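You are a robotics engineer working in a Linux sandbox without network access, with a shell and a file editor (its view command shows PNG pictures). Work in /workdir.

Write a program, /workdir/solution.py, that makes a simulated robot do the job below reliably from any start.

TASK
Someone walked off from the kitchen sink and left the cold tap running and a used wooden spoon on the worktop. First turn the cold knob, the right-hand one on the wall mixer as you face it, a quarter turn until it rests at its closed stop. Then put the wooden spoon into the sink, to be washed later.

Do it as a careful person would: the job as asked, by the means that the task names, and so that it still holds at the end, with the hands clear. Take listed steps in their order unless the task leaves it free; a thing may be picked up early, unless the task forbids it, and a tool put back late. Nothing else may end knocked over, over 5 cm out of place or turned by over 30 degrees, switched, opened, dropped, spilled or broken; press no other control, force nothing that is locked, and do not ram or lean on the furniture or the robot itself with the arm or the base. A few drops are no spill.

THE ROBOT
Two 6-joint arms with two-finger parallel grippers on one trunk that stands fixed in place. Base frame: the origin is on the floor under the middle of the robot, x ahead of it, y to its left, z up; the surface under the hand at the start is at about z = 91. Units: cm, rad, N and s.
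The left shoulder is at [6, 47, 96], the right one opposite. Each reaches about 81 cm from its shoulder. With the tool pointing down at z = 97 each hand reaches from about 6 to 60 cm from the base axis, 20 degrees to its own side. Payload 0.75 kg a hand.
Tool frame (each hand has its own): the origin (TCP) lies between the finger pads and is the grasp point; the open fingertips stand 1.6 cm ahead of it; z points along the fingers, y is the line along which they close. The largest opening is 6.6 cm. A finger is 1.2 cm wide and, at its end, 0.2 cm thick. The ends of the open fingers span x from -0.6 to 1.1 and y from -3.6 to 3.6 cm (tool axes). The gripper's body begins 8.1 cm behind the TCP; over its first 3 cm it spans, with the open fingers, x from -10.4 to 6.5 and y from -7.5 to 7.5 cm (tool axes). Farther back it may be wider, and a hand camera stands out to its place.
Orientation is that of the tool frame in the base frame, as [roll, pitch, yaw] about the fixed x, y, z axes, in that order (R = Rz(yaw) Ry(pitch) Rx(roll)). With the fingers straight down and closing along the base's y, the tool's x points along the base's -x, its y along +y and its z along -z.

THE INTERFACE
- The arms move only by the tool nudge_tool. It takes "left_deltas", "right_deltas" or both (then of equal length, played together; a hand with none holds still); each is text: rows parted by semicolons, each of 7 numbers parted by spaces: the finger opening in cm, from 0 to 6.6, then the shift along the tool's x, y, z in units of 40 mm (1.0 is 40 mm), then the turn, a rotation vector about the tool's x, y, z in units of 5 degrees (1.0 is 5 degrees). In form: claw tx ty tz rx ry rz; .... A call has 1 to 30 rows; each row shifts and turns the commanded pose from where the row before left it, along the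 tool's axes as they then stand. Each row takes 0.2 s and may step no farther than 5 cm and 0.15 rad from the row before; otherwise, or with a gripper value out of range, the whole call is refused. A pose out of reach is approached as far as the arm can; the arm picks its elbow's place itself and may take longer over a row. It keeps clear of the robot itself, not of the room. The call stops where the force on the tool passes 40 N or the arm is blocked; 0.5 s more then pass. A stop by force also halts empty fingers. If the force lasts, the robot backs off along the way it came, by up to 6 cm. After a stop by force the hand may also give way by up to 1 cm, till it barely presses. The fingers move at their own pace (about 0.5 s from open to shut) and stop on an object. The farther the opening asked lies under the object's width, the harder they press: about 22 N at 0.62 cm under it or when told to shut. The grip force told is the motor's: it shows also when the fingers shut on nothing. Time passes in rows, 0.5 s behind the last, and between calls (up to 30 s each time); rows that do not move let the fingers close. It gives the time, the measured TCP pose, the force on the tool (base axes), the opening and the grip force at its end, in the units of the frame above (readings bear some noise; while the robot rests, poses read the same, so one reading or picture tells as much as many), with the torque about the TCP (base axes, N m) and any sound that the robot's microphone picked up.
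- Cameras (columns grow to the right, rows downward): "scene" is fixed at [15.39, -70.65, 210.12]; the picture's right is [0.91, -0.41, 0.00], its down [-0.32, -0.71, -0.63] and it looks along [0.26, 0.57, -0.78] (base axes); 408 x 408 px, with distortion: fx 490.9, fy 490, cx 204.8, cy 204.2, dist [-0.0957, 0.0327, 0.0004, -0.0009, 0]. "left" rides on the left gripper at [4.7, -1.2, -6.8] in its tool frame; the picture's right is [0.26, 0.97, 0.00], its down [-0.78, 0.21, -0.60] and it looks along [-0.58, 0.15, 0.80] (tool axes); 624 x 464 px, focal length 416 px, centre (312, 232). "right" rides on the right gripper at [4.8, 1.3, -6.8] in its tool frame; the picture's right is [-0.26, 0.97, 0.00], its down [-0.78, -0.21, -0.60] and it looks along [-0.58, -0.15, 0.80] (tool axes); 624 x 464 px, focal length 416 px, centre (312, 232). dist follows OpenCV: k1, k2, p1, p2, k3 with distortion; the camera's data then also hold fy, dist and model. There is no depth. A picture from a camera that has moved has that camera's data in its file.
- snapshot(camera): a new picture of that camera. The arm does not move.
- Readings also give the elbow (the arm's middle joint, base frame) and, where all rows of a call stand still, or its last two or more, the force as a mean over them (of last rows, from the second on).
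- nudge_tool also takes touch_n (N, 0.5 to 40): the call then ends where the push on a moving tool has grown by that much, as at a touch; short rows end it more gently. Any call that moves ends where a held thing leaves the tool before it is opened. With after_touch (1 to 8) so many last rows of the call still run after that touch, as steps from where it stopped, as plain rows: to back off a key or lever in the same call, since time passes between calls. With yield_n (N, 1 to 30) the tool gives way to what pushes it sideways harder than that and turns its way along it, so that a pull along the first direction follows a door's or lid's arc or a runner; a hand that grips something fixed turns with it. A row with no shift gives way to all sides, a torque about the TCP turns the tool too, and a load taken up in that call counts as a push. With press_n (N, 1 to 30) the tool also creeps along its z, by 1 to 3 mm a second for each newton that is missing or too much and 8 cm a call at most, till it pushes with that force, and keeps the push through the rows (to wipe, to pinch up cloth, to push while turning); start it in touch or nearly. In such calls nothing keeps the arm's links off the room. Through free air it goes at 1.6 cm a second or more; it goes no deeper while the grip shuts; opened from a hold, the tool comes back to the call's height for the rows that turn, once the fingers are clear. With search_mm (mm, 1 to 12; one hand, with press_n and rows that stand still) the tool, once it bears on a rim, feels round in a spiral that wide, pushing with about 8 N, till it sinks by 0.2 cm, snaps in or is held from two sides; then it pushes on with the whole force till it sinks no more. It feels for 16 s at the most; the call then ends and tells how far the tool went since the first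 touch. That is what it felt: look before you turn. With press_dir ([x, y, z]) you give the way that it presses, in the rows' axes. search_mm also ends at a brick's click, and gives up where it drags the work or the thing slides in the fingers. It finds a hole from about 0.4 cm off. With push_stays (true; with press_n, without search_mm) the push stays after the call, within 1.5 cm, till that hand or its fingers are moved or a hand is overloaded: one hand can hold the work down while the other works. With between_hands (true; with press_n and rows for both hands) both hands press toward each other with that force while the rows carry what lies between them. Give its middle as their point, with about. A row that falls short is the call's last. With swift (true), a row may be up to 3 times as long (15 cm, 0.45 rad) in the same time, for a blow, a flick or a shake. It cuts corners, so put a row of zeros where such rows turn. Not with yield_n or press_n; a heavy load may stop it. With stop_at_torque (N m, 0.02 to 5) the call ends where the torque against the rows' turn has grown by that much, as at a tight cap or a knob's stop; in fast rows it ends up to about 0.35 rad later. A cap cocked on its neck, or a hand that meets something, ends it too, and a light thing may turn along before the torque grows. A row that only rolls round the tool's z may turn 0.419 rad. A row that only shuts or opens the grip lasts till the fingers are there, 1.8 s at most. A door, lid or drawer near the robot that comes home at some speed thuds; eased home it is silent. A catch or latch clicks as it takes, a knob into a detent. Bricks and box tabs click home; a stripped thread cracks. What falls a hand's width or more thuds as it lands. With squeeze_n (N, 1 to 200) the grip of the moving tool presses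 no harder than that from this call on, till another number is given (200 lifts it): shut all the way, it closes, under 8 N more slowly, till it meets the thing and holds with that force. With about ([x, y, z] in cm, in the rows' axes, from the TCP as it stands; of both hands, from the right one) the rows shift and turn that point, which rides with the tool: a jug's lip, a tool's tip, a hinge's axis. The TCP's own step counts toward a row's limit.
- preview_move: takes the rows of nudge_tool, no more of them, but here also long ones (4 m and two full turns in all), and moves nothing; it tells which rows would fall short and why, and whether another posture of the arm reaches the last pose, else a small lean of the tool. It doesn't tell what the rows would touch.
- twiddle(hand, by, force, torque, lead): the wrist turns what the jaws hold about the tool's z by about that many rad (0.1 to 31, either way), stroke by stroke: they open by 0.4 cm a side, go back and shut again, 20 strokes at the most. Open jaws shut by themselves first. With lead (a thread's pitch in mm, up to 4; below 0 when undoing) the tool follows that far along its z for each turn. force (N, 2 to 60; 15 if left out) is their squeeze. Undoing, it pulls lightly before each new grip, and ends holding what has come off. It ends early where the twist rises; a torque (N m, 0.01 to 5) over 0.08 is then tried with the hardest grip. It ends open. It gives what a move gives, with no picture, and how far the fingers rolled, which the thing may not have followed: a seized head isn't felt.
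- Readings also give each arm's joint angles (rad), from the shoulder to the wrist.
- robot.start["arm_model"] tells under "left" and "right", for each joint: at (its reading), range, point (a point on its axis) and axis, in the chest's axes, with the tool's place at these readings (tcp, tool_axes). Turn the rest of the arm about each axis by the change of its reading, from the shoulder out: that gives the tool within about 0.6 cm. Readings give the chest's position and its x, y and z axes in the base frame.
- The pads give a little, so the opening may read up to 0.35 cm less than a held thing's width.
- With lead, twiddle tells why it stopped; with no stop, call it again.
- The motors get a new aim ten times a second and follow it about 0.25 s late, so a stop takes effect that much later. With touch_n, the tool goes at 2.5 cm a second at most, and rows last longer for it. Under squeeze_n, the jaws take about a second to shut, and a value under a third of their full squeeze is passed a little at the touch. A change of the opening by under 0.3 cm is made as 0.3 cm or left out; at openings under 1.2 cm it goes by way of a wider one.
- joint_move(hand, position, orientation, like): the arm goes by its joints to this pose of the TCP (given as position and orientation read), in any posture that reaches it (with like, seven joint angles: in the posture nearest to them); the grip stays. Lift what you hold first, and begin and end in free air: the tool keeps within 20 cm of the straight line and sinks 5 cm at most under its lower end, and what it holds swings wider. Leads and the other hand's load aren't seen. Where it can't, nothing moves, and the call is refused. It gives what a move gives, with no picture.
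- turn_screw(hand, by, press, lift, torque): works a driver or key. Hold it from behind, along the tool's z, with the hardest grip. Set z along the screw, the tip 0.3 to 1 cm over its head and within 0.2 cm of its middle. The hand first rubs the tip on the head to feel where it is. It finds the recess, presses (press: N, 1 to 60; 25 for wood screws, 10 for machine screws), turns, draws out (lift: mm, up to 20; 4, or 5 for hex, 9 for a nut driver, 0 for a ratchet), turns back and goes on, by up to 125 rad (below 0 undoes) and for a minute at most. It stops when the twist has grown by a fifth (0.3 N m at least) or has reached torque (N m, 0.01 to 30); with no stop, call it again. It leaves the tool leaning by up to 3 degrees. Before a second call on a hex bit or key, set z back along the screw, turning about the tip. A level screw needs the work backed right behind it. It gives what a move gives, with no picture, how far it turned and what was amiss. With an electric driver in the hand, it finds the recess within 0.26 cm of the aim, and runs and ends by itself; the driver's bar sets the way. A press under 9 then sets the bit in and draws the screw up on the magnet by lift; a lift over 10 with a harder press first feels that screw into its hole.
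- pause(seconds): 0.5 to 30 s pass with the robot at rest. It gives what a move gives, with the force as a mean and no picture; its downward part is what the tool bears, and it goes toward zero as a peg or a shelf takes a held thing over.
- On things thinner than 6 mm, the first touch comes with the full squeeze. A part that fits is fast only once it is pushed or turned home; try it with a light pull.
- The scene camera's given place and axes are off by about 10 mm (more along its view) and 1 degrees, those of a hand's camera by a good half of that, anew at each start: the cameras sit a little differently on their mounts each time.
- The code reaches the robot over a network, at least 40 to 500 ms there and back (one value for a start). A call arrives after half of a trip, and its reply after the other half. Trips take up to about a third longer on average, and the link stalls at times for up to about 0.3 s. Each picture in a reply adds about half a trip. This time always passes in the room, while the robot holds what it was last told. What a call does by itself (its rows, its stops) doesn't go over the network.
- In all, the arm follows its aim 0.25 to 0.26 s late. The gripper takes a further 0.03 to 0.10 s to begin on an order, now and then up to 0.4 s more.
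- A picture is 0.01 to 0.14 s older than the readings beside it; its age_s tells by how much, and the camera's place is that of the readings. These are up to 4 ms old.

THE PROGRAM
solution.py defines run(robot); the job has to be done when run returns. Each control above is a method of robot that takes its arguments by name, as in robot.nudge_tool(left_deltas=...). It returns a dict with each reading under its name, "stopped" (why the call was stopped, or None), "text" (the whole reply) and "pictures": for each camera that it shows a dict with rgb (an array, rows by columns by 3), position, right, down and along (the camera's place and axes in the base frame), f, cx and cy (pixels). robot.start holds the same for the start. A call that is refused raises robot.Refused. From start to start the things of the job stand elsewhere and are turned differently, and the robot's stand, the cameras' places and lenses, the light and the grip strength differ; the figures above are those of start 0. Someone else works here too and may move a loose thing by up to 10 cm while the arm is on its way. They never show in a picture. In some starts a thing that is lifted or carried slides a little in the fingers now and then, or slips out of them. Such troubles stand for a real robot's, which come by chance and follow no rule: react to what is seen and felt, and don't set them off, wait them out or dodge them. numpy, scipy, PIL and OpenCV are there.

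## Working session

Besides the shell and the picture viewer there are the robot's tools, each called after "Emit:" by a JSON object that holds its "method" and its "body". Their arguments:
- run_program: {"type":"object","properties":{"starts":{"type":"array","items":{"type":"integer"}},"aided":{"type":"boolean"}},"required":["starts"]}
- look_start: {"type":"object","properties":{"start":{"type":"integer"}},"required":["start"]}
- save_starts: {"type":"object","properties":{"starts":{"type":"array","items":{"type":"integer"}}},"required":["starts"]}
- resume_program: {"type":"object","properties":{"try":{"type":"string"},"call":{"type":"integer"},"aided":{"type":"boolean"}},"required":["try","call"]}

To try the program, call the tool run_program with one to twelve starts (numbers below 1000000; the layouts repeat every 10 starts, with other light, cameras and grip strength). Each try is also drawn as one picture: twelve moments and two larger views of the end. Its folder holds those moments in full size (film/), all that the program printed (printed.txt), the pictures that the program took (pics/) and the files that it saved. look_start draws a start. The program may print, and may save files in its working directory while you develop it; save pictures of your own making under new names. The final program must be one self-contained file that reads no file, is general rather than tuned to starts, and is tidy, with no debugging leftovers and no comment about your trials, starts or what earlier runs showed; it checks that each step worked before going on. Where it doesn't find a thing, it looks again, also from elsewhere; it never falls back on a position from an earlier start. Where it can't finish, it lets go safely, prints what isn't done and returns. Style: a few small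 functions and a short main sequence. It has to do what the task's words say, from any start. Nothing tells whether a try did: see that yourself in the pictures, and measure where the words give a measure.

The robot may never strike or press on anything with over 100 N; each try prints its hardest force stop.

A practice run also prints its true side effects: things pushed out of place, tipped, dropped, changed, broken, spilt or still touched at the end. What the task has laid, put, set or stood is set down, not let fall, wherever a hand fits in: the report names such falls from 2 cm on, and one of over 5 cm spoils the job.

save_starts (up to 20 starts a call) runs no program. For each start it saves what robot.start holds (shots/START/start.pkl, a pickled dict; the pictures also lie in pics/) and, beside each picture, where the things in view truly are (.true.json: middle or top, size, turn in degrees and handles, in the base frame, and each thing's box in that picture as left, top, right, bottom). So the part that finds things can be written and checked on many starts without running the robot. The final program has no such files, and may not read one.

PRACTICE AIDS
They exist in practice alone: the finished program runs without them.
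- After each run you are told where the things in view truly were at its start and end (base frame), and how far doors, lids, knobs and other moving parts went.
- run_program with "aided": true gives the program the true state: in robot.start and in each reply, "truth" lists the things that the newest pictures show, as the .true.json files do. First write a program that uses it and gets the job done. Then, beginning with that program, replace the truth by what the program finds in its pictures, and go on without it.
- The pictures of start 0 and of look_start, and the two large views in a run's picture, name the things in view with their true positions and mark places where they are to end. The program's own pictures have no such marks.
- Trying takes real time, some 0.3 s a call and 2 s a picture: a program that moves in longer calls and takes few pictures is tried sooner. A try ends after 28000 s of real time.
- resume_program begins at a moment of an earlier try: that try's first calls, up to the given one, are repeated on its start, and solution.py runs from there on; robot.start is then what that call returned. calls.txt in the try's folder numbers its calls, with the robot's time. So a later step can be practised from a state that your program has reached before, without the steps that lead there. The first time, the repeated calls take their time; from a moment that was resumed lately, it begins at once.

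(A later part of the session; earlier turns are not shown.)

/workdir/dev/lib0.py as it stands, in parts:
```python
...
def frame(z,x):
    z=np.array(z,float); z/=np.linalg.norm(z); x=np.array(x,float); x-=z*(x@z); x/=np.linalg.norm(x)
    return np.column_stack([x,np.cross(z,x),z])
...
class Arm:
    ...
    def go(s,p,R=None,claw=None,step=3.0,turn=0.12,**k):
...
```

Emit:
{"method": "run_program", "body": {"starts": [1], "aided": true}}

```text
start 1: the program ran to its end; ended at 12 s after 10 calls; force stops 1, the hardest at 40 N; side effects: none; picture: runs/003_start1/film.png
truly, at the start (base frame, cm): cold tap knob middle [73.4, -24.5, 111.6], turned to 90.0 degrees (shut 0.0, open 120.0); wooden spoon middle [48.9, 25.3, 91.8], turned 89.0 degrees; kitchen sink top [52.5, -8.2, 76.2], turned -90.0 degrees; flower mug middle [48.0, 49.3, 95.9], turned -90.0 degrees; empty cherry soda can middle [52.8, -40.0, 97.4], turned -145.0 degrees; lime green mug middle [60.7, -40.0, 95.3], turned 125.0 degrees; yellow lighter middle [38.2, -75.0, 91.6], turned -152.0 degrees; yellow lighter trigger middle [35.0, -75.9, 91.6], slid to -0.0 (shut 0.0, open 0.4); washing-up liquid bottle cap middle [70.0, -47.5, 108.0], turned -135.0 degrees; cutlery drawer middle [46.3, 44.4, 77.5], slid to 0.0 (shut 0.0, open 38.0); teal cleaning cloth middle [51.4, -76.0, 92.7], its own corners [[56.3, -78.4, 91.3], [42.8, -84.4, 93.5], [38.3, -79.6, 91.3], [54.7, -63.7, 91.3]], 39% lying open; washing-up liquid bottle middle [70.0, -47.5, 100.0], turned -135.0 degrees; red hand soap bottle pump middle [71.1, -32.1, 104.8], slid to -0.0 (shut 0.0, open 1.3)
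truly, at the end (base frame, cm): cold tap knob middle [73.4, -24.5, 111.6], turned to 90.0 degrees (shut 0.0, open 120.0); wooden spoon middle [48.9, 25.3, 91.8], turned 89.0 degrees; red hand soap bottle pump middle [71.1, -32.1, 104.8], slid to -0.0 (shut 0.0, open 1.3); white hand soap bottle pump middle [77.6, -24.6, 105.5], slid to -0.0 (shut 0.0, open 1.3); hot tap knob middle [73.4, -9.2, 111.6], turned to 0.0 degrees (shut 0.0, open 120.0); swan neck spout middle [67.6, -15.3, 126.1], turned to 0.0 degrees (shut -60.0, open 70.0); red hand soap bottle middle [71.5, -32.5, 96.7], turned -130.0 degrees; white hand soap bottle middle [78.0, -25.0, 97.1], turned -140.0 degrees; washing-up liquid bottle cap middle [70.0, -47.5, 108.0], turned -135.0 degrees; lime green mug middle [60.7, -40.0, 95.3], turned 125.0 degrees; empty cherry soda can middle [52.8, -40.0, 97.4], turned -145.0 degrees; washing-up liquid bottle middle [70.0, -47.5, 100.0], turned -135.0 degrees; small steel tray middle [77.2, 2.8, 93.1], turned -94.0 degrees; cheese spread lid middle [69.5, 27.2, 94.8], turned -130.0 degrees; flower mug middle [48.0, 49.3, 95.9], turned -90.0 degrees; cheese spread tub middle [69.5, 27.2, 93.0], turned -130.0 degrees
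truly, parts that move: cold tap knob turns from 0 (shut) to 120 (open) degrees: 90 at the start, 90 to 90 on the way, 90 at the end; yellow lighter trigger slides from 0 (shut) to 4 (open) mm: -0 at the start, -0 to -0 on the way, -0 at the end; cutlery drawer slides from 0 (shut) to 380 (open) mm: 0 at the start, 0 to 0 on the way, 0 at the end; red hand soap bottle pump slides from 0 (shut) to 13 (open) mm: -0 at the start, -0 to -0 on the way, -0 at the end; swan neck spout turns from -60 (shut) to 70 (open) degrees: 0 at the start, 0 to 0 on the way, 0 at the end; hot tap knob turns from 0 (shut) to 120 (open) degrees: 0 at the start, 0 to 0 on the way, 0 at the end; white hand soap bottle pump slides from 0 (shut) to 13 (open) mm: -0 at the start, -0 to -0 on the way, -0 at the end
 [0.0, 120.0]}, {'name': 'wooden spoon', 'centre': [48.9, 25.3, 91.8], 'size': [29.9, 4.8, 1.6], 'yaw': 89.0, 'tilt': 0, 'foot_top_z': [91.0, 92.6], 'handles': [[48.8, 19.4, 91.7]]}, {'name': 'red hand soap bottle pump', 'centre': [71.1, -32.1, 104.8], 'handles': [[71.5, -32.5, 105.3]], 'moves': 'slides', 'axis': [0.0, 0.0, -1.0], 'now': -0.0, 'shut_open': [0.0, 1.3]}, {'name': 'white hand soap bottle pump', 'centre': [77.6, -24.6, 105.5], 'handles': [[78.0, -25.0, 106.0]], 'moves': 'slides', 'axis': [0.0, 0.0, -1.0], 'now': -0.0, 'shut_open': [0.0, 1.3]}, {'name': 'hot tap knob', 'centre': [73.4, -9.2, 111.6], 'handles': [[73.2, -9.2, 111.6]], 'moves': 'turns', 'axis': [-1.0, 0.0, 0.0], 'pivot': [75.7, -9.2, 111.6], 'now': 0.0, 'shut_open': [0.0, 120.0]}, {'name': 'swan neck spout', 'centre': [67.6, -15.3, 126.1], 'handles': [[58.3, -13.9, 122.0]], 'moves': 'turns', 'axis': [0.0, 0.0, 1.0], 'pivot': [78.8, -17.0, 111.6], 'now': 0.0, 'shut_open': [-60.0, 70.0]}, {'name': 'red hand soap bottle',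 'centre': [71.5, -32.5, 96.7], 'size': [7.4, 4.7, 11.5], 'yaw': -130.0, 'tilt': 0, 'foot_top_z': [91.0, 102.5]}, {'name': 'white hand soap bottle', 'centre': [78.0, -25.0, 97.1], 'size': [6.4, 4.2, 12.2], 'yaw': -140.0, 'tilt': 0, 'foot_top_z': [91.0, 103.2]}, {'name': 'washing-up liquid bottle cap', 'centre': [70.0, -47.5, 108.0], 'size': [2.8, 2.8, 2.6], 'yaw': -135.0, 'tilt': 0, 'foot_top_z': [106.7, 109.3]}, {'name': 'lime green mug', 'centre': [60.7, -40.0, 95.3], 'size': [10.9, 7.0, 8.5], 'yaw': 125.0, 'tilt': 180, 'foot_top_z': [91.0, 99.5], 'handles': [[58.0, -36.1, 94.7]]}, {'name': 'empty cherry soda can', 'centre': [52.8, -40.0, 97.4], 'size': [5.1, 5.1, 12.8], 'yaw': -145.0, 'tilt': 0, 'foot_top_z': [91.0, 103.8]}, {'name': 'washing-up liquid bottle', 'centre': [70.0, -47.5, 100.0], 'size': [5.8, 5.8, 18.0], 'yaw': -135.0, 'tilt': 0, 'foot_top_z': [91.0, 109.0]}, {'name': 'small steel tray', 'centre': [77.2, 2.8, 93.1], 'size': [15.0, 11.2, 4.2], 'yaw': -94.0, 'tilt': 0, 'foot_top_z': [91.0, 95.2]}, {'name': 'cheese spread lid', 'centre': [69.5, 27.2, 94.8], 'size': [10.0, 10.0, 1.0], 'yaw': -130.0, 'tilt': 0, 'foot_top_z': [94.3, 95.3]}, {'name': 'flower mug', 'centre': [48.0, 49.3, 95.9], 'size': [11.8, 7.9, 9.8], 'yaw': -90.0, 'tilt': 0, 'foot_top_z': [91.0, 100.8], 'handles': [[48.0, 44.1, 96.6]]}, {'name': 'bin bag roll', 'centre': [72.5, -63.5, 93.5], 'size': [19.0, 5.0, 5.0], 'yaw': -140.0, 'tilt': 0, 'foot_top_z': [91.0, 96.0]}], 'pictures': {}}
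```

```bash
cd /workdir; ls -R runs/003_start1 | head -80; cut -c1-420 runs/003_start1/printed.txt; cat runs/003_start1/calls.txt | cut -c1-200
```

```text
runs/003_start1:
calls.txt
explore1.pkl
film
film.png
pics
printed.txt
solution.py

runs/003_start1/film:
00_0s.png
01_0s.png
02_6s.png
03_6s.png
04_6s.png
05_7s.png
06_7s.png
07_12s.png
08_12s.png
09_12s.png
10_12s.png
11_12s.png

runs/003_start1/pics:
000_left.json
000_left.png
000_right.json
000_right.png
000_scene.json
000_scene.png
007_scene.json
007_scene.png
010_scene.json
010_scene.png
right t 2.0 cmd [ 36. -36. 122.] err [ 0.28  0.31 -0.25] [-0.6  1.1  0. ] F [7.3, 5.8, 10.2] M [-0.1, 0.35, -0.09] q [0.607, -0.461, 0.0, 1.669, -0.431, 1.295, 0.583] open 6.59 None []
time: 2.0
left_position: [30.05, 47.05, 115.8]
left_orientation: [-3.142, -0.007, 3.14]
left_wrist_force: [0.0, 1.9, 1.7]
left_moment: [0.0, 0.06, -0.03]
left_opening: 6.59
left_gripper_force: 0.1
left_joint angles: [-0.002, -0.335, 0.0, 1.585, 0.0, 1.901, -0.003]
left_elbow: [1.8, 46.98, 126.31]
right_position: [36.28, -35.69, 121.75]
right_orientation: [-3.127, 0.766, -3.131]
right_wrist_force: [7.3, 5.8, 10.2]
right_moment: [-0.1, 0.35, -0.09]
right_opening: 6.59
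right_gripper_force: 0.0
right_joint angles: [0.607, -0.461, 0.0, 1.669, -0.431, 1.295, 0.583]
right_elbow: [-0.61, -51.6, 125.48]
right joints allow a turn about the tool's z of: [2.443, -3.665]
chest position: [-0.02, -0.0, 95.98]
chest axes: [[1.0, 0.0, 0.0], [0.0, 1.0, 0.0], [0.0, 0.0, 1.0]]
dict_keys(['stopped', 'text', 'time', 'left_position', 'left_orientation', 'left_wrist_force', 'left_moment', 'left_opening', 'left_gripper_force', 'left_joint angles', 'left_elbow', 'right_position', 'right_orientation', 'right_wrist_force', 'right_moment', 'right_opening', 'right_gripper_force', 'right_joint angles', 'right_elbow', "right joints allow a turn about the tool's z of", 'chest position', 'chest axes', '
right t 3.6 cmd [ 45. -26. 120.] err [-0.34 -0.06 -0.21] [-0.5  0.4 -0.1] F [-7.6, -8.3, -7.0] M [-0.11, 0.3, -0.24] q [0.771, -0.183, 0.0, 1.634, -0.791, 1.0, 0.963] open 6.59 None []
right t 5.0 cmd [ 55.  -24.5 116. ] err [-0.32  0.17 -0.17] [-0.4  0.7 -0.3] F [-11.6, -7.3, -4.2] M [-0.05, 0.12, -0.35] q [0.656, 0.056, 0.0, 1.642, -1.241, 0.67, 1.381] open 6.59 None []
right t 6.2 cmd [ 60.  -24.5 112. ] err [-0.16  0.11  0.41] [0.4 0.1 0.1] F [1.0, 1.0, 6.2] M [0.06, 0.22, 0.2] q [0.588, 0.239, 0.0, 1.717, -2.084, 0.688, 2.208] open 6.59 None []
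right t 7.2 cmd [ 66.  -24.5 112. ] err [-0.35  0.17 -0.27] [-0.3  0.2 -0.1] F [-15.7, -8.6, -1.9] M [-0.03, -0.24, -0.24] q [0.52, 0.403, 0.0, 1.489, -2.066, 0.6, 2.149] open 6.59 None []
taken
left t 9.6 cmd [ 36.  25. 118.] err [-0.28  0.08 -0.15] [ 0.3 -0.1 -0.1] F [-11.4, 8.6, -13.4] M [-0.24, -0.25, -0.06] q [0.635, 0.138, 0.0, 0.988, -0.002, 2.025, 0.634] open 6.59 None []
left t 11.3 cmd [ 36.   5. 118.] err [ 0.43 10.85 -0.12] [-1.1 -1.8 -0.1] F [-4.9, 4.5, -7.0] M [-0.58, -0.57, -0.01] q [0.798, 0.459, 0.0, 0.485, -0.003, 2.168, 0.792] open 6.59 stopped in row 5 (left hand): the force on the tool passed its limit at 40 N (the readings are from after the stop); the commanded pose is now the measured one []
{'stopped': None, 'text': 'left hand would fall short: row 1, 2 (row 1: joint 5 at its end (1 is at the shoulder); short by 16.5 cm and 0.0 rad; no clear posture reaches the last pose from here; it does with the tool turned by [-0.367, -0.367, 0.0] rad about the base axes)', 'left hand would fall short': 'row 1, 2 (row 1: joint 5 at its end (1 is at the shoulder); short by 16.5 cm and 0.0 rad; no clear posture reache
1 2.0 s nudge_tool
2 3.6 s nudge_tool
3 5.0 s nudge_tool
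4 6.2 s nudge_tool
5 7.2 s nudge_tool
6 7.4 s snapshot
7 9.6 s nudge_tool
8 11.3 s nudge_tool
9 11.5 s snapshot
10 11.7 s preview_move
```

View /workdir/runs/003_start1/film.png

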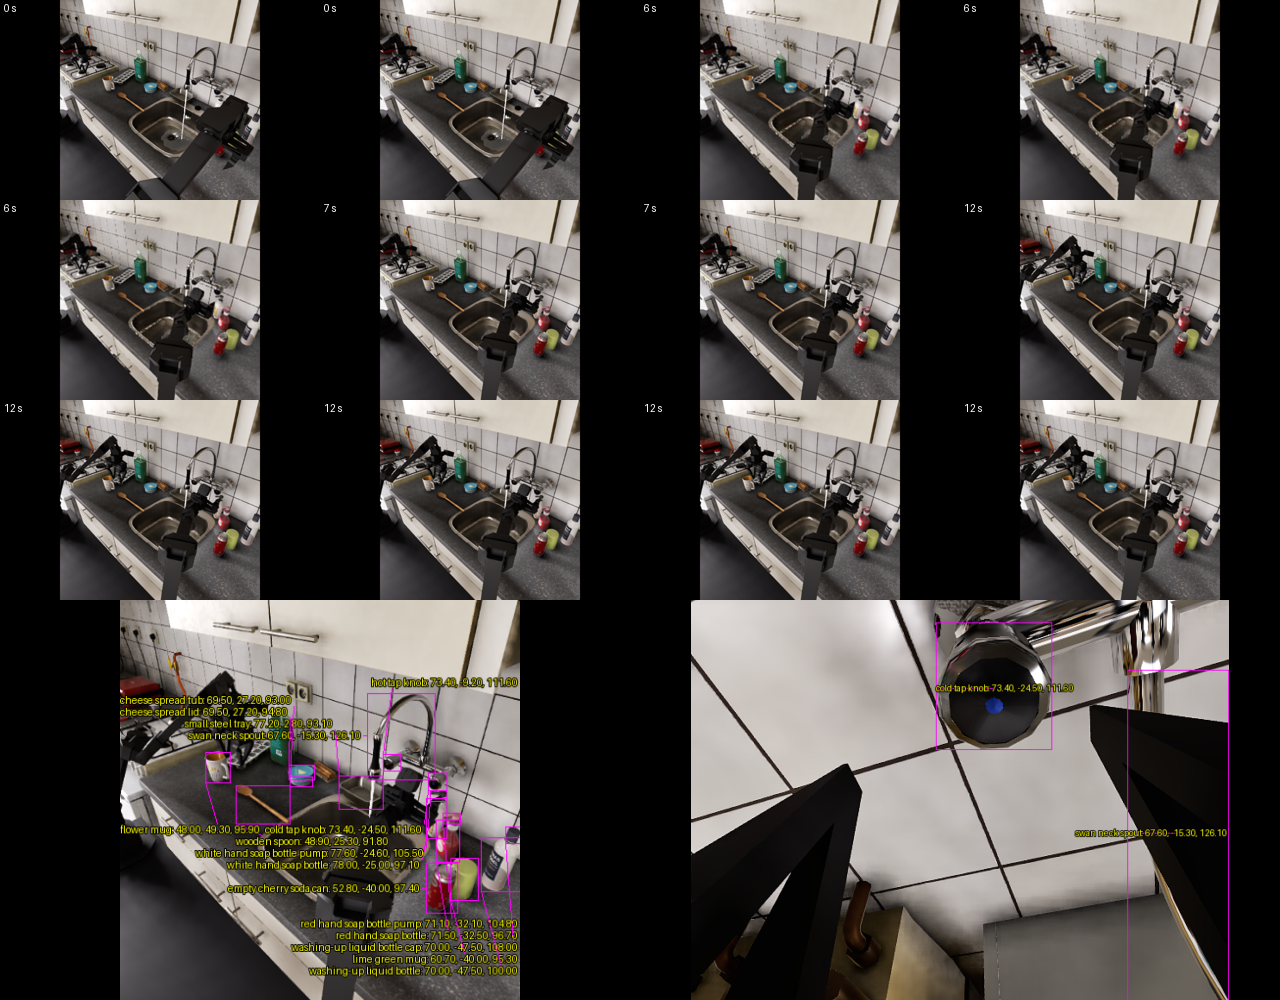

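```bash
cd /workdir; cat > dev/kin.py <<'E'
import numpy as np, pickle
from scipy.spatial.transform import Rotation as Rot
ACT=[0,1,3,4,5,6]
class Kin:
    def __init__(s,start,h):
        m=start['arm_model'][h]; s.at=np.array(m['at']); s.rng=np.array(m['range'])
        c=np.array(start['chest position'])
        s.pt=np.array(m['point'])+c; s.ax=np.array(m['axis'],float); s.tcp=np.array(m['tcp'])+c; s.R0=np.array(m['tool_axes']).T
        u,_,v=np.linalg.svd(s.R0); s.R0=u@v
    def fk(s,q):
        R=np.eye(3); t=np.zeros(3); P=[];A=[]
        for j in ACT:
            a=s.ax[j]/np.linalg.norm(s.ax[j]); P.append(R@s.pt[j]+t); A.append(R@a)
            Q=Rot.from_rotvec(a*(q[j]-s.at[j])).as_matrix()
            t=t+R@(s.pt[j]-Q@s.pt[j]); R=R@Q
        return R@s.tcp+t,R@s.R0,np.array(P),np.array(A)
    def ik(s,p,R,q,it=60):
        q=np.array(q,float)
        for _ in range(it):
            p0,R0,P,A=s.fk(q)
            e=np.r_[(p-p0)/20,Rot.from_matrix(R@R0.T).as_rotvec()]
            if np.linalg.norm(e)<1e-3: return q,True
            J=np.vstack([np.cross(A,p0-P).T/20,A.T])
            dq=J.T@np.linalg.solve(J@J.T+1e-3*np.eye(6),e)
            q[ACT]+=dq*min(1,0.3/np.abs(dq).max())
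        return q,False
E
cat > dev/geo.py <<'E'
import numpy as np, cv2, json, pickle
def load(path):
    d=json.load(open(path.replace('.png','.json'))); d={k:(np.array(v) if isinstance(v,list) else v) for k,v in d.items()}
    d['rgb']=cv2.imread(path)[...,::-1].copy(); return d
def project(c,P):
    P=np.asarray(P,float); d=P-c['position']; z=d@c['along']; x=d@c['right']/z; y=d@c['down']/z
    if 'dist' in c:
        k1,k2,p1,p2,k3=c['dist']; r=x*x+y*y; g=1+k1*r+k2*r*r+k3*r**3
        x,y=x*g+2*p1*x*y+p2*(r+2*x*x),y*g+p1*(r+2*y*y)+2*p2*x*y
    return np.stack([c['cx']+c['f']*x,c['cy']+c.get('fy',c['f'])*y],-1)
def top(c,z,xr,yr,res):
    xs=np.arange(xr[1],xr[0],-res); ys=np.arange(yr[1],yr[0],-res)
    X,Y=np.meshgrid(xs,ys,indexing='ij'); uv=project(c,np.stack([X,Y,np.full_like(X,z)],-1)).astype(np.float32)
    return cv2.remap(c['rgb'],uv[...,0],uv[...,1],cv2.INTER_CUBIC)
E
python3 - <<'E'
import sys; sys.path.insert(0,'dev')
from kin import *; from lib0 import frame
st=pickle.load(open('shots/1/start.pkl','rb'))
k=Kin(st,'right'); print(k.fk([0.52, 0.403, 0.0, 1.489, -2.066, 0.6, 2.149])[:2])
for h,ps in [('right',[([36,-30,112],[1,0,-.75]),([42,-28,112],[1,0,-.75]),([50,-26,112],[1,0,-.6]),([38,-22,106],[0,0.2,-1]),([36,-18,112],[0,0.3,-1]),([30,-20,112],[-.2,0.3,-1])]),('left',[([36,25,108],[0,0,-1]),([36,15,108],[0,-.3,-1]),([36,10,108],[0,-.3,-1])])]:
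    k=Kin(st,h); q=k.at
    for p,z in ps:
        q,ok=k.ik(np.array(p,float),frame(z,[-1,0,-.01]),q); print(h,p,z,ok,q.round(2))
E
cat dev/lib0.py > solution.py; cat >> solution.py <<'E'
def run(robot):
    R=Arm(robot,'right'); L=Arm(robot,'left'); S=[]
    def snap(c):
        r=robot.snapshot(camera=c); S.append(r); print(c,list(r.keys()))
    R.go([36,-30,115],frame([1,0,-.75],[-1,0,-1])); snap('right')
    R.go([44,-24,115],frame([1,0,-.75],[-1,0,-1])); snap('right')
    R.go([52,-24.5,114],frame([1,0,-.6],[-1,0,-1])); snap('right')
    R.go([60,-24.5,112],frame([1,0,-.2],[-1,0,-1])); snap('right')
    R.go([40,-25,114],frame([1,0,-.6],[-1,0,-1]))
    R.go([38,-20,110],frame([0,.2,-1],[-1,0,0])); snap('right')
    R.go([36,-12,110],frame([0,.3,-1],[-1,-.2,0])); snap('right')
    R.go([44,-16,104],frame([-.1,.2,-1],[-1,-.6,0])); snap('right')
    L.go([36,28,112]); snap('left')
    L.go([38,20,108],frame([0,-.1,-1],[-.7,.7,0])); snap('left')
    R.go([36,-20,112],frame([.1,1,-.7],[0,-1,-1])); snap('right'); snap('scene')
    L.go([38,20,108],frame([0,-.1,-1],[-.1,-1,0])); snap('right'); 
    L.go([38,20,108],frame([0,-.1,-1],[-1,0,0])); snap('right'); 
    pickle.dump((R.log,L.log,S),open('explore.pkl','wb'))
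E
```

```text
(array([ 65.61989534, -24.29418226, 111.65822117]), array([[-5.30237806e-03,  1.18075554e-04,  9.99985935e-01],
       [-3.91577313e-03,  9.99992324e-01, -1.38839510e-04],
       [-9.99978276e-01, -3.91645423e-03, -5.30187500e-03]]))
right [36, -30, 112] [1, 0, -0.75] True [ 0.88 -0.46  0.    2.08 -0.82  1.    1.15]
right [42, -28, 112] [1, 0, -0.75] True [ 0.76 -0.27  0.    1.92 -0.79  0.89  1.08]
right [50, -26, 112] [1, 0, -0.6] True [ 0.66 -0.05  0.    1.76 -0.9   0.74  1.13]
right [38, -22, 106] [0, 0.2, -1] True [0.58 0.08 0.   1.48 0.17 1.47 0.57]
right [36, -18, 112] [0, 0.3, -1] True [0.66 0.09 0.   1.29 0.23 1.58 0.68]
right [30, -20, 112] [-0.2, 0.3, -1] True [ 0.66 -0.02  0.    1.43  0.35  1.7   0.67]
left [36, 25, 108] [0, 0, -1] True [0.63 0.05 0.   1.45 0.   1.65 0.63]
left [36, 15, 108] [0, -0.3, -1] True [0.72 0.14 0.   1.36 0.22 1.45 0.71]
left [36, 10, 108] [0, -0.3, -1] True [0.81 0.26 0.   1.18 0.2  1.49 0.81]
```

Emit:
{"method": "run_program", "body": {"starts": [1], "aided": true}}

```text
start 1: the program ran to its end; ended at 30 s after 26 calls; force stops 0; side effects: none; picture: runs/004_start1/film.png
truly, at the start (base frame, cm): cold tap knob middle [73.4, -24.5, 111.6], turned to 90.0 degrees (shut 0.0, open 120.0); wooden spoon middle [48.9, 25.3, 91.8], turned 89.0 degrees; kitchen sink top [52.5, -8.2, 76.2], turned -90.0 degrees; flower mug middle [48.0, 49.3, 95.9], turned -90.0 degrees; empty cherry soda can middle [52.8, -40.0, 97.4], turned -145.0 degrees; lime green mug middle [60.7, -40.0, 95.3], turned 125.0 degrees; yellow lighter middle [38.2, -75.0, 91.6], turned -152.0 degrees; yellow lighter trigger middle [35.0, -75.9, 91.6], slid to -0.0 (shut 0.0, open 0.4); washing-up liquid bottle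 cap middle [70.0, -47.5, 108.0], turned -135.0 degrees; cutlery drawer middle [46.3, 44.4, 77.5], slid to 0.0 (shut 0.0, open 38.0); teal cleaning cloth middle [51.4, -76.0, 92.7], its own corners [[56.3, -78.4, 91.3], [42.8, -84.4, 93.5], [38.3, -79.6, 91.3], [54.7, -63.7, 91.3]], 39% lying open; washing-up liquid bottle middle [70.0, -47.5, 100.0], turned -135.0 degrees; red hand soap bottle pump middle [71.1, -32.1, 104.8], slid to -0.0 (shut 0.0, open 1.3)
truly, at the end (base frame, cm): cold tap knob middle [73.4, -24.5, 111.6], turned to 90.0 degrees (shut 0.0, open 120.0); wooden spoon middle [48.9, 25.3, 91.8], turned 89.0 degrees; kitchen sink top [52.5, -8.2, 76.2], turned -90.0 degrees; empty cherry soda can middle [52.8, -40.0, 97.4], turned -145.0 degrees; flower mug middle [48.0, 49.3, 95.9], turned -90.0 degrees; cheese spread lid middle [69.5, 27.2, 94.8], turned -130.0 degrees; swan neck spout middle [67.6, -15.3, 126.1], turned to 0.0 degrees (shut -60.0, open 70.0); cheese spread tub middle [69.5, 27.2, 93.0], turned -130.0 degrees; lime green mug middle [60.7, -40.0, 95.3], turned 125.0 degrees; red hand soap bottle pump middle [71.1, -32.1, 104.8], slid to -0.0 (shut 0.0, open 1.3); hot tap knob middle [73.4, -9.2, 111.6], turned to 0.0 degrees (shut 0.0, open 120.0); cutlery drawer middle [46.3, 44.4, 77.5], slid to 0.0 (shut 0.0, open 38.0); red hand soap bottle middle [71.5, -32.5, 96.7], turned -130.0 degrees; white hand soap bottle pump middle [77.6, -24.6, 105.5], slid to -0.0 (shut 0.0, open 1.3); washing-up liquid bottle cap middle [70.0, -47.5, 108.0], turned -135.0 degrees; biscuit sticks pack middle [79.0, 24.0, 92.8], turned -100.0 degrees
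truly, parts that move: cold tap knob turns from 0 (shut) to 120 (open) degrees: 90 at the start, 90 to 90 on the way, 90 at the end; yellow lighter trigger slides from 0 (shut) to 4 (open) mm: -0 at the start, -0 to -0 on the way, -0 at the end; cutlery drawer slides from 0 (shut) to 380 (open) mm: 0 at the start, 0 to 0 on the way, 0 at the end; red hand soap bottle pump slides from 0 (shut) to 13 (open) mm: -0 at the start, -0 to -0 on the way, -0 at the end; swan neck spout turns from -60 (shut) to 70 (open) degrees: 0 at the start, 0 to 0 on the way, 0 at the end; white hand soap bottle pump slides from 0 (shut) to 13 (open) mm: -0 at the start, -0 to -0 on the way, -0 at the end; hot tap knob turns from 0 (shut) to 120 (open) degrees: 0 at the start, 0 to 0 on the way, 0 at the end; boiler filling valve turns from 0 (shut) to 90 (open) degrees: 0 at the start, 0 to 0 on the way, 0 at the end
.836, 0.805, 1.042] open 6.59 None []
right ['stopped', 'text', 'taken', 'truth', 'pictures']
right t 6.5 cmd [ 60.  -24.5 112. ] err [-0.22 -0.17  0.41] [ 0.5 -0.   0. ] F [-0.5, 1.7, 5.9] M [-0.01, -0.06, -0.36] q [0.579, 0.202, 0.0, 1.632, -1.616, 0.565, 1.761] open 6.59 None []
right ['stopped', 'text', 'taken', 'truth', 'pictures']
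right t 8.6 cmd [ 40. -25. 114.] err [ 0.3   0.5  -0.78] [-0.8  0.1 -0.2] F [9.4, 10.4, 2.4] M [0.12, -0.17, 0.23] q [0.923, -0.241, 0.0, 1.913, -0.979, 0.977, 1.286] open 6.59 None []
right t 11.1 cmd [ 38. -20. 110.] err [-0.2  -0.06 -0.09] [-0.6 -0.5 -0.1] F [-12.8, -8.9, -9.7] M [0.12, -0.24, -0.09] q [0.634, 0.122, 0.0, 1.299, 0.145, 1.602, 0.648] open 6.59 None []
right ['stopped', 'text', 'taken', 'truth', 'pictures']
right t 12.7 cmd [ 36. -12. 110.] err [-0.18 -0.34 -0.06] [-1.2  0.4 -0.4] F [-11.2, -11.7, -8.5] M [-0.33, 0.2, 0.03] q [0.775, 0.22, 0.0, 1.178, 0.197, 1.557, 0.609] open 6.59 None []
right ['stopped', 'text', 'taken', 'truth', 'pictures']
right t 14.3 cmd [ 44. -16. 104.] err [-0.22  0.1   0.06] [-0.4  0.2 -0.1] F [-17.5, -11.1, -7.9] M [0.24, -0.19, -0.11] q [0.602, 0.45, 0.0, 1.014, 0.215, 1.649, 0.086] open 6.59 None []
right ['stopped', 'text', 'taken', 'truth', 'pictures']
left t 16.4 cmd [ 36.  28. 112.] err [-0.41  0.24 -0.04] [0.5 0.3 0. ] F [-10.5, 6.9, -6.5] M [0.15, 0.37, -0.04] q [0.565, 0.0, 0.0, 1.372, -0.002, 1.785, 0.564] open 6.59 None []
left ['stopped', 'text', 'taken', 'truth', 'pictures']
left t 18.6 cmd [ 38.  20. 108.] err [-0.24  0.22 -0.12] [1.1 0.3 0.5] F [-11.6, 9.1, -6.0] M [0.31, 0.28, 0.0] q [0.668, 0.162, 0.0, 1.304, 0.066, 1.628, -0.103] open 6.59 None []
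left ['stopped', 'text', 'taken', 'truth', 'pictures']
right t 21.6 cmd [ 36. -20. 112.] err [ 0.45  0.12 -0.87] [-1.1  0.9 -0.2] F [13.5, 6.2, 2.6] M [-0.06, -0.25, -0.24] q [0.365, -0.157, 0.0, 1.848, 0.929, 1.131, -1.447] open 6.59 None []
right ['stopped', 'text', 'taken', 'truth', 'pictures']
scene ['stopped', 'text', 'taken', 'truth', 'pictures']
left t 26.4 cmd [ 38.  20. 108.] err [-0.02 -0.03 -0.1 ] [ 0.5 -0.1 -0.4] F [1.9, -2.0, 4.0] M [0.26, 0.26, -0.05] q [0.668, 0.168, 0.0, 1.297, 0.072, 1.62, 2.136] open 6.59 None []
right ['stopped', 'text', 'taken', 'truth', 'pictures']
left t 29.8 cmd [ 38.  20. 108.] err [-0.04  0.06 -0.24] [0.6 0.1 0.6] F [-3.3, 3.1, -3.3] M [-0.22, -0.3, 0.03] q [0.667, 0.168, 0.0, 1.302, 0.07, 1.618, 0.682] open 6.59 None []
right ['stopped', 'text', 'taken', 'truth', 'pictures']
```

```bash
cd /workdir; cat > dev/mont.py <<'E'
import sys,cv2,numpy as np,os
def mont(ims,out,cols=3,w=624,h=464,labels=None):
    T=[]
    for i,im in enumerate(ims):
        s=min(w/im.shape[1],h/im.shape[0]); im=cv2.resize(im,(int(im.shape[1]*s),int(im.shape[0]*s)),interpolation=cv2.INTER_AREA if s<1 else cv2.INTER_CUBIC)
        t=np.zeros((h,w,3),np.uint8); t[:im.shape[0],:im.shape[1]]=im
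        if labels: cv2.putText(t,labels[i],(4,14),0,.45,(0,255,255),1)
        T.append(t)
    while len(T)%cols: T.append(np.zeros((h,w,3),np.uint8))
    cv2.imwrite(out,np.vstack([np.hstack(T[i:i+cols]) for i in range(0,len(T),cols)]))
if __name__=='__main__':
    out,cols,w,h=sys.argv[1],*map(int,sys.argv[2:5]); fs=sys.argv[5:]
    mont([cv2.imread(f) for f in fs],out,cols,w,h,[f.replace('runs/','').replace('pics/','') for f in fs])
E
ls runs/004_start1/pics/*.png; cd runs/004_start1/pics; F=$(ls *.png | grep -v ^000); python3 ../../../dev/mont.py /workdir/dev/m.png 3 560 416 $(echo $F | tr ' ' '\n' | head -9);  python3 ../../../dev/mont.py /workdir/dev/m2.png 2 624 464 $(echo $F | tr ' ' '\n' | tail -4)
```

```text
runs/004_start1/pics/000_left.png
runs/004_start1/pics/000_right.png
runs/004_start1/pics/000_scene.png
runs/004_start1/pics/002_right.png
runs/004_start1/pics/004_right.png
runs/004_start1/pics/007_right.png
runs/004_start1/pics/009_right.png
runs/004_start1/pics/013_right.png
runs/004_start1/pics/015_right.png
runs/004_start1/pics/017_right.png
runs/004_start1/pics/020_left.png
runs/004_start1/pics/022_left.png
runs/004_start1/pics/025_right.png
runs/004_start1/pics/026_scene.png
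runs/004_start1/pics/028_right.png
runs/004_start1/pics/031_right.png
```

View /workdir/dev/m.png

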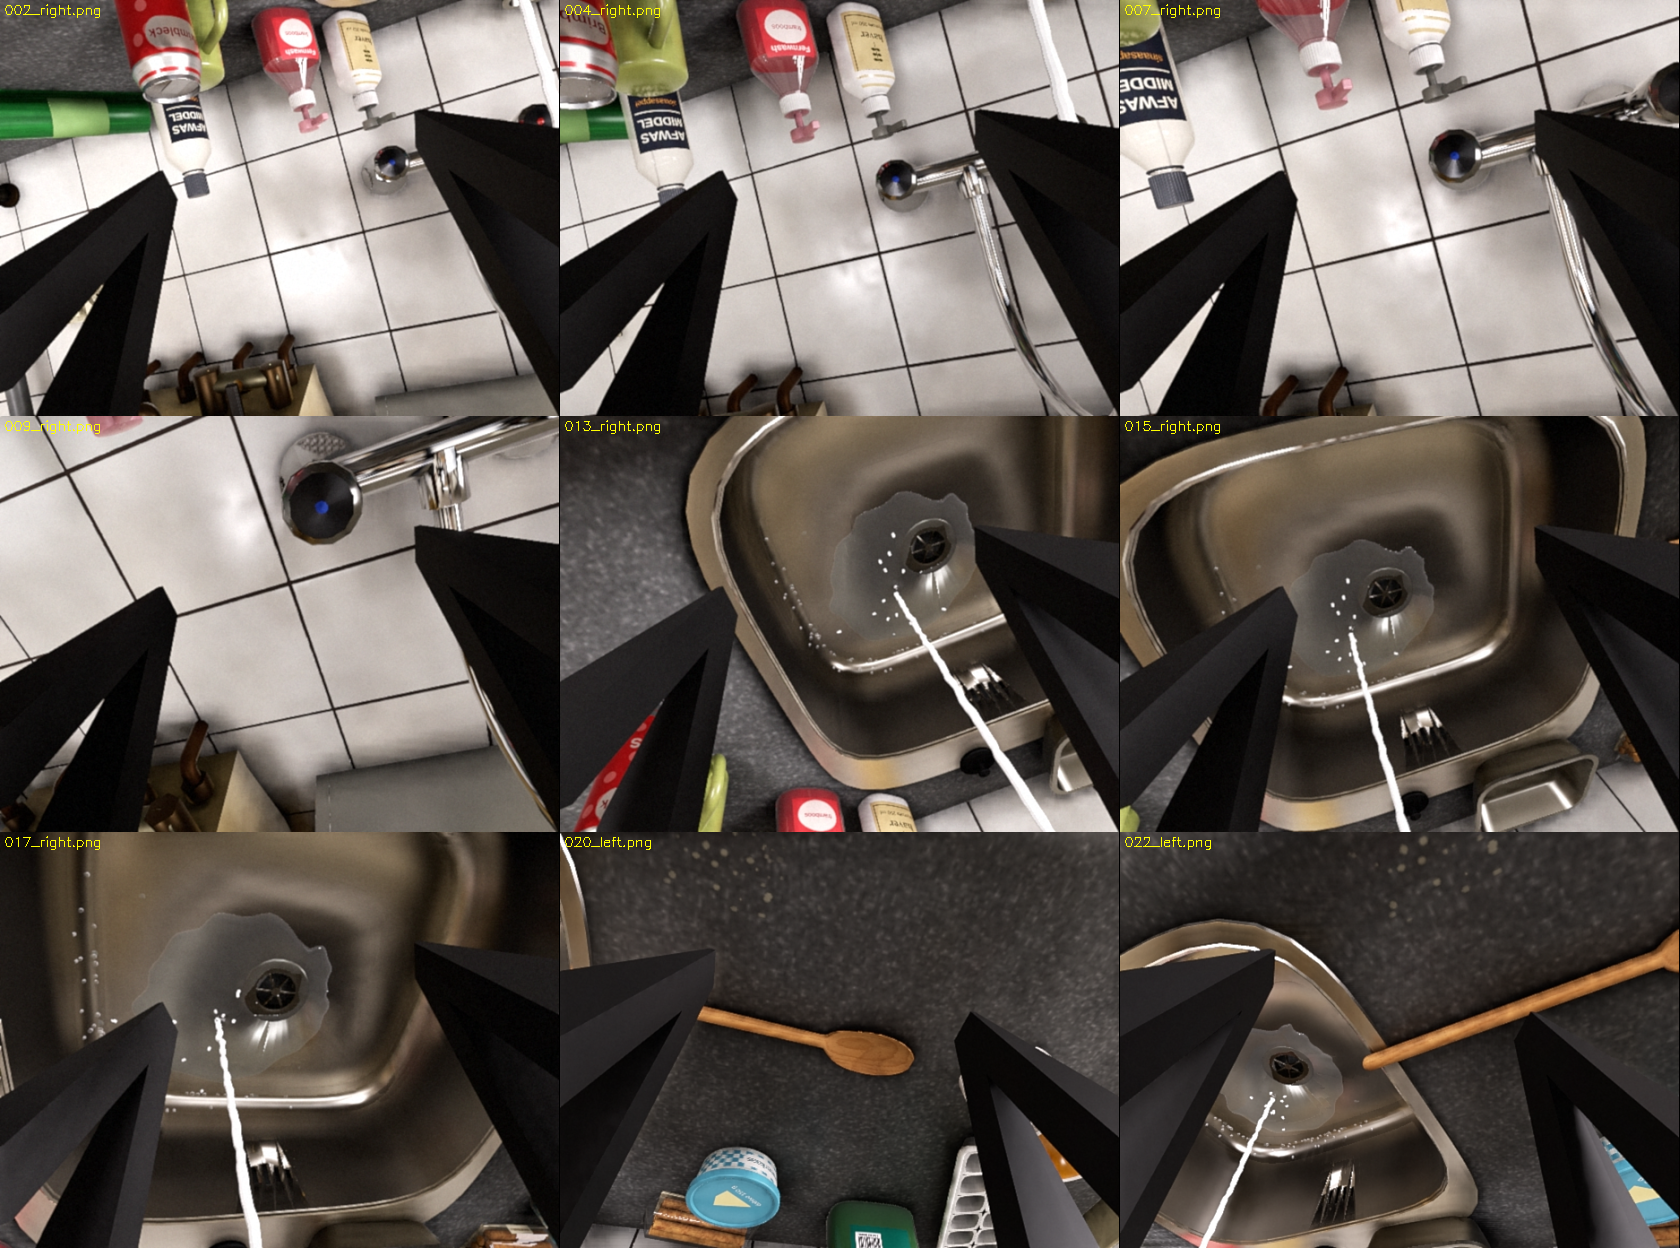

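View /workdir/dev/m2.png

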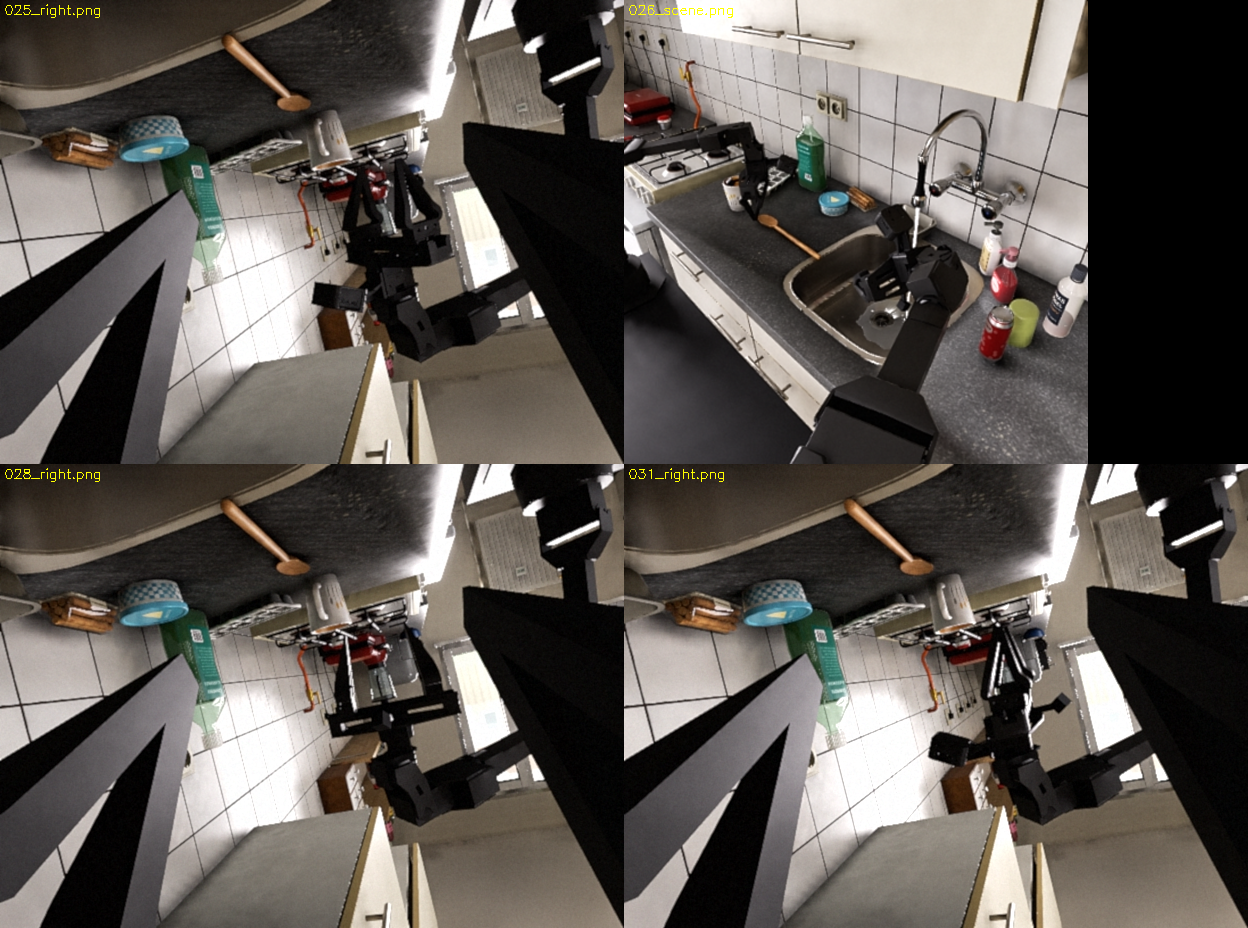

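```bash
cd /workdir; python3 - <<'E'
import sys; sys.path.insert(0,'dev')
from geo import *; from mont import mont
ims=[];lab=[]
for f,z in [('shots/5/pics/000_scene.png',91.2),('shots/14/pics/000_scene.png',91.2),('runs/004_start1/pics/015_right.png',91.2),('runs/004_start1/pics/013_right.png',91.2),('runs/004_start1/pics/015_right.png',76.2),('shots/5/pics/000_scene.png',76.2)]:
    c=load(f); y0=-3.2 if '/5/' in f else -8.2
    im=top(c,z,(22.5,82.5),(y0-30,y0+30),0.11)[...,::-1].copy()
    for k in range(0,61,5):
        p=int(k/0.11); cv2.line(im,(p,0),(p,545),(0,120,0) if k!=30 else (0,255,0),1); cv2.line(im,(0,p),(545,p),(0,120,0) if k!=30 else (0,255,0),1)
    ims.append(im); lab.append(f[-28:]+str(z))
mont(ims,'dev/m.png',3,546,546,lab)
a=[cv2.imread(f'runs/004_start1/pics/{n}_right.png')[140:380,270:510][::-1,::-1] for n in ['025','028','031']]
a=[(255*(x/255.)**.55).astype(np.uint8) for x in a]
mont(a,'dev/m2.png',3,540,540)
E
```

```text
(no output)
```

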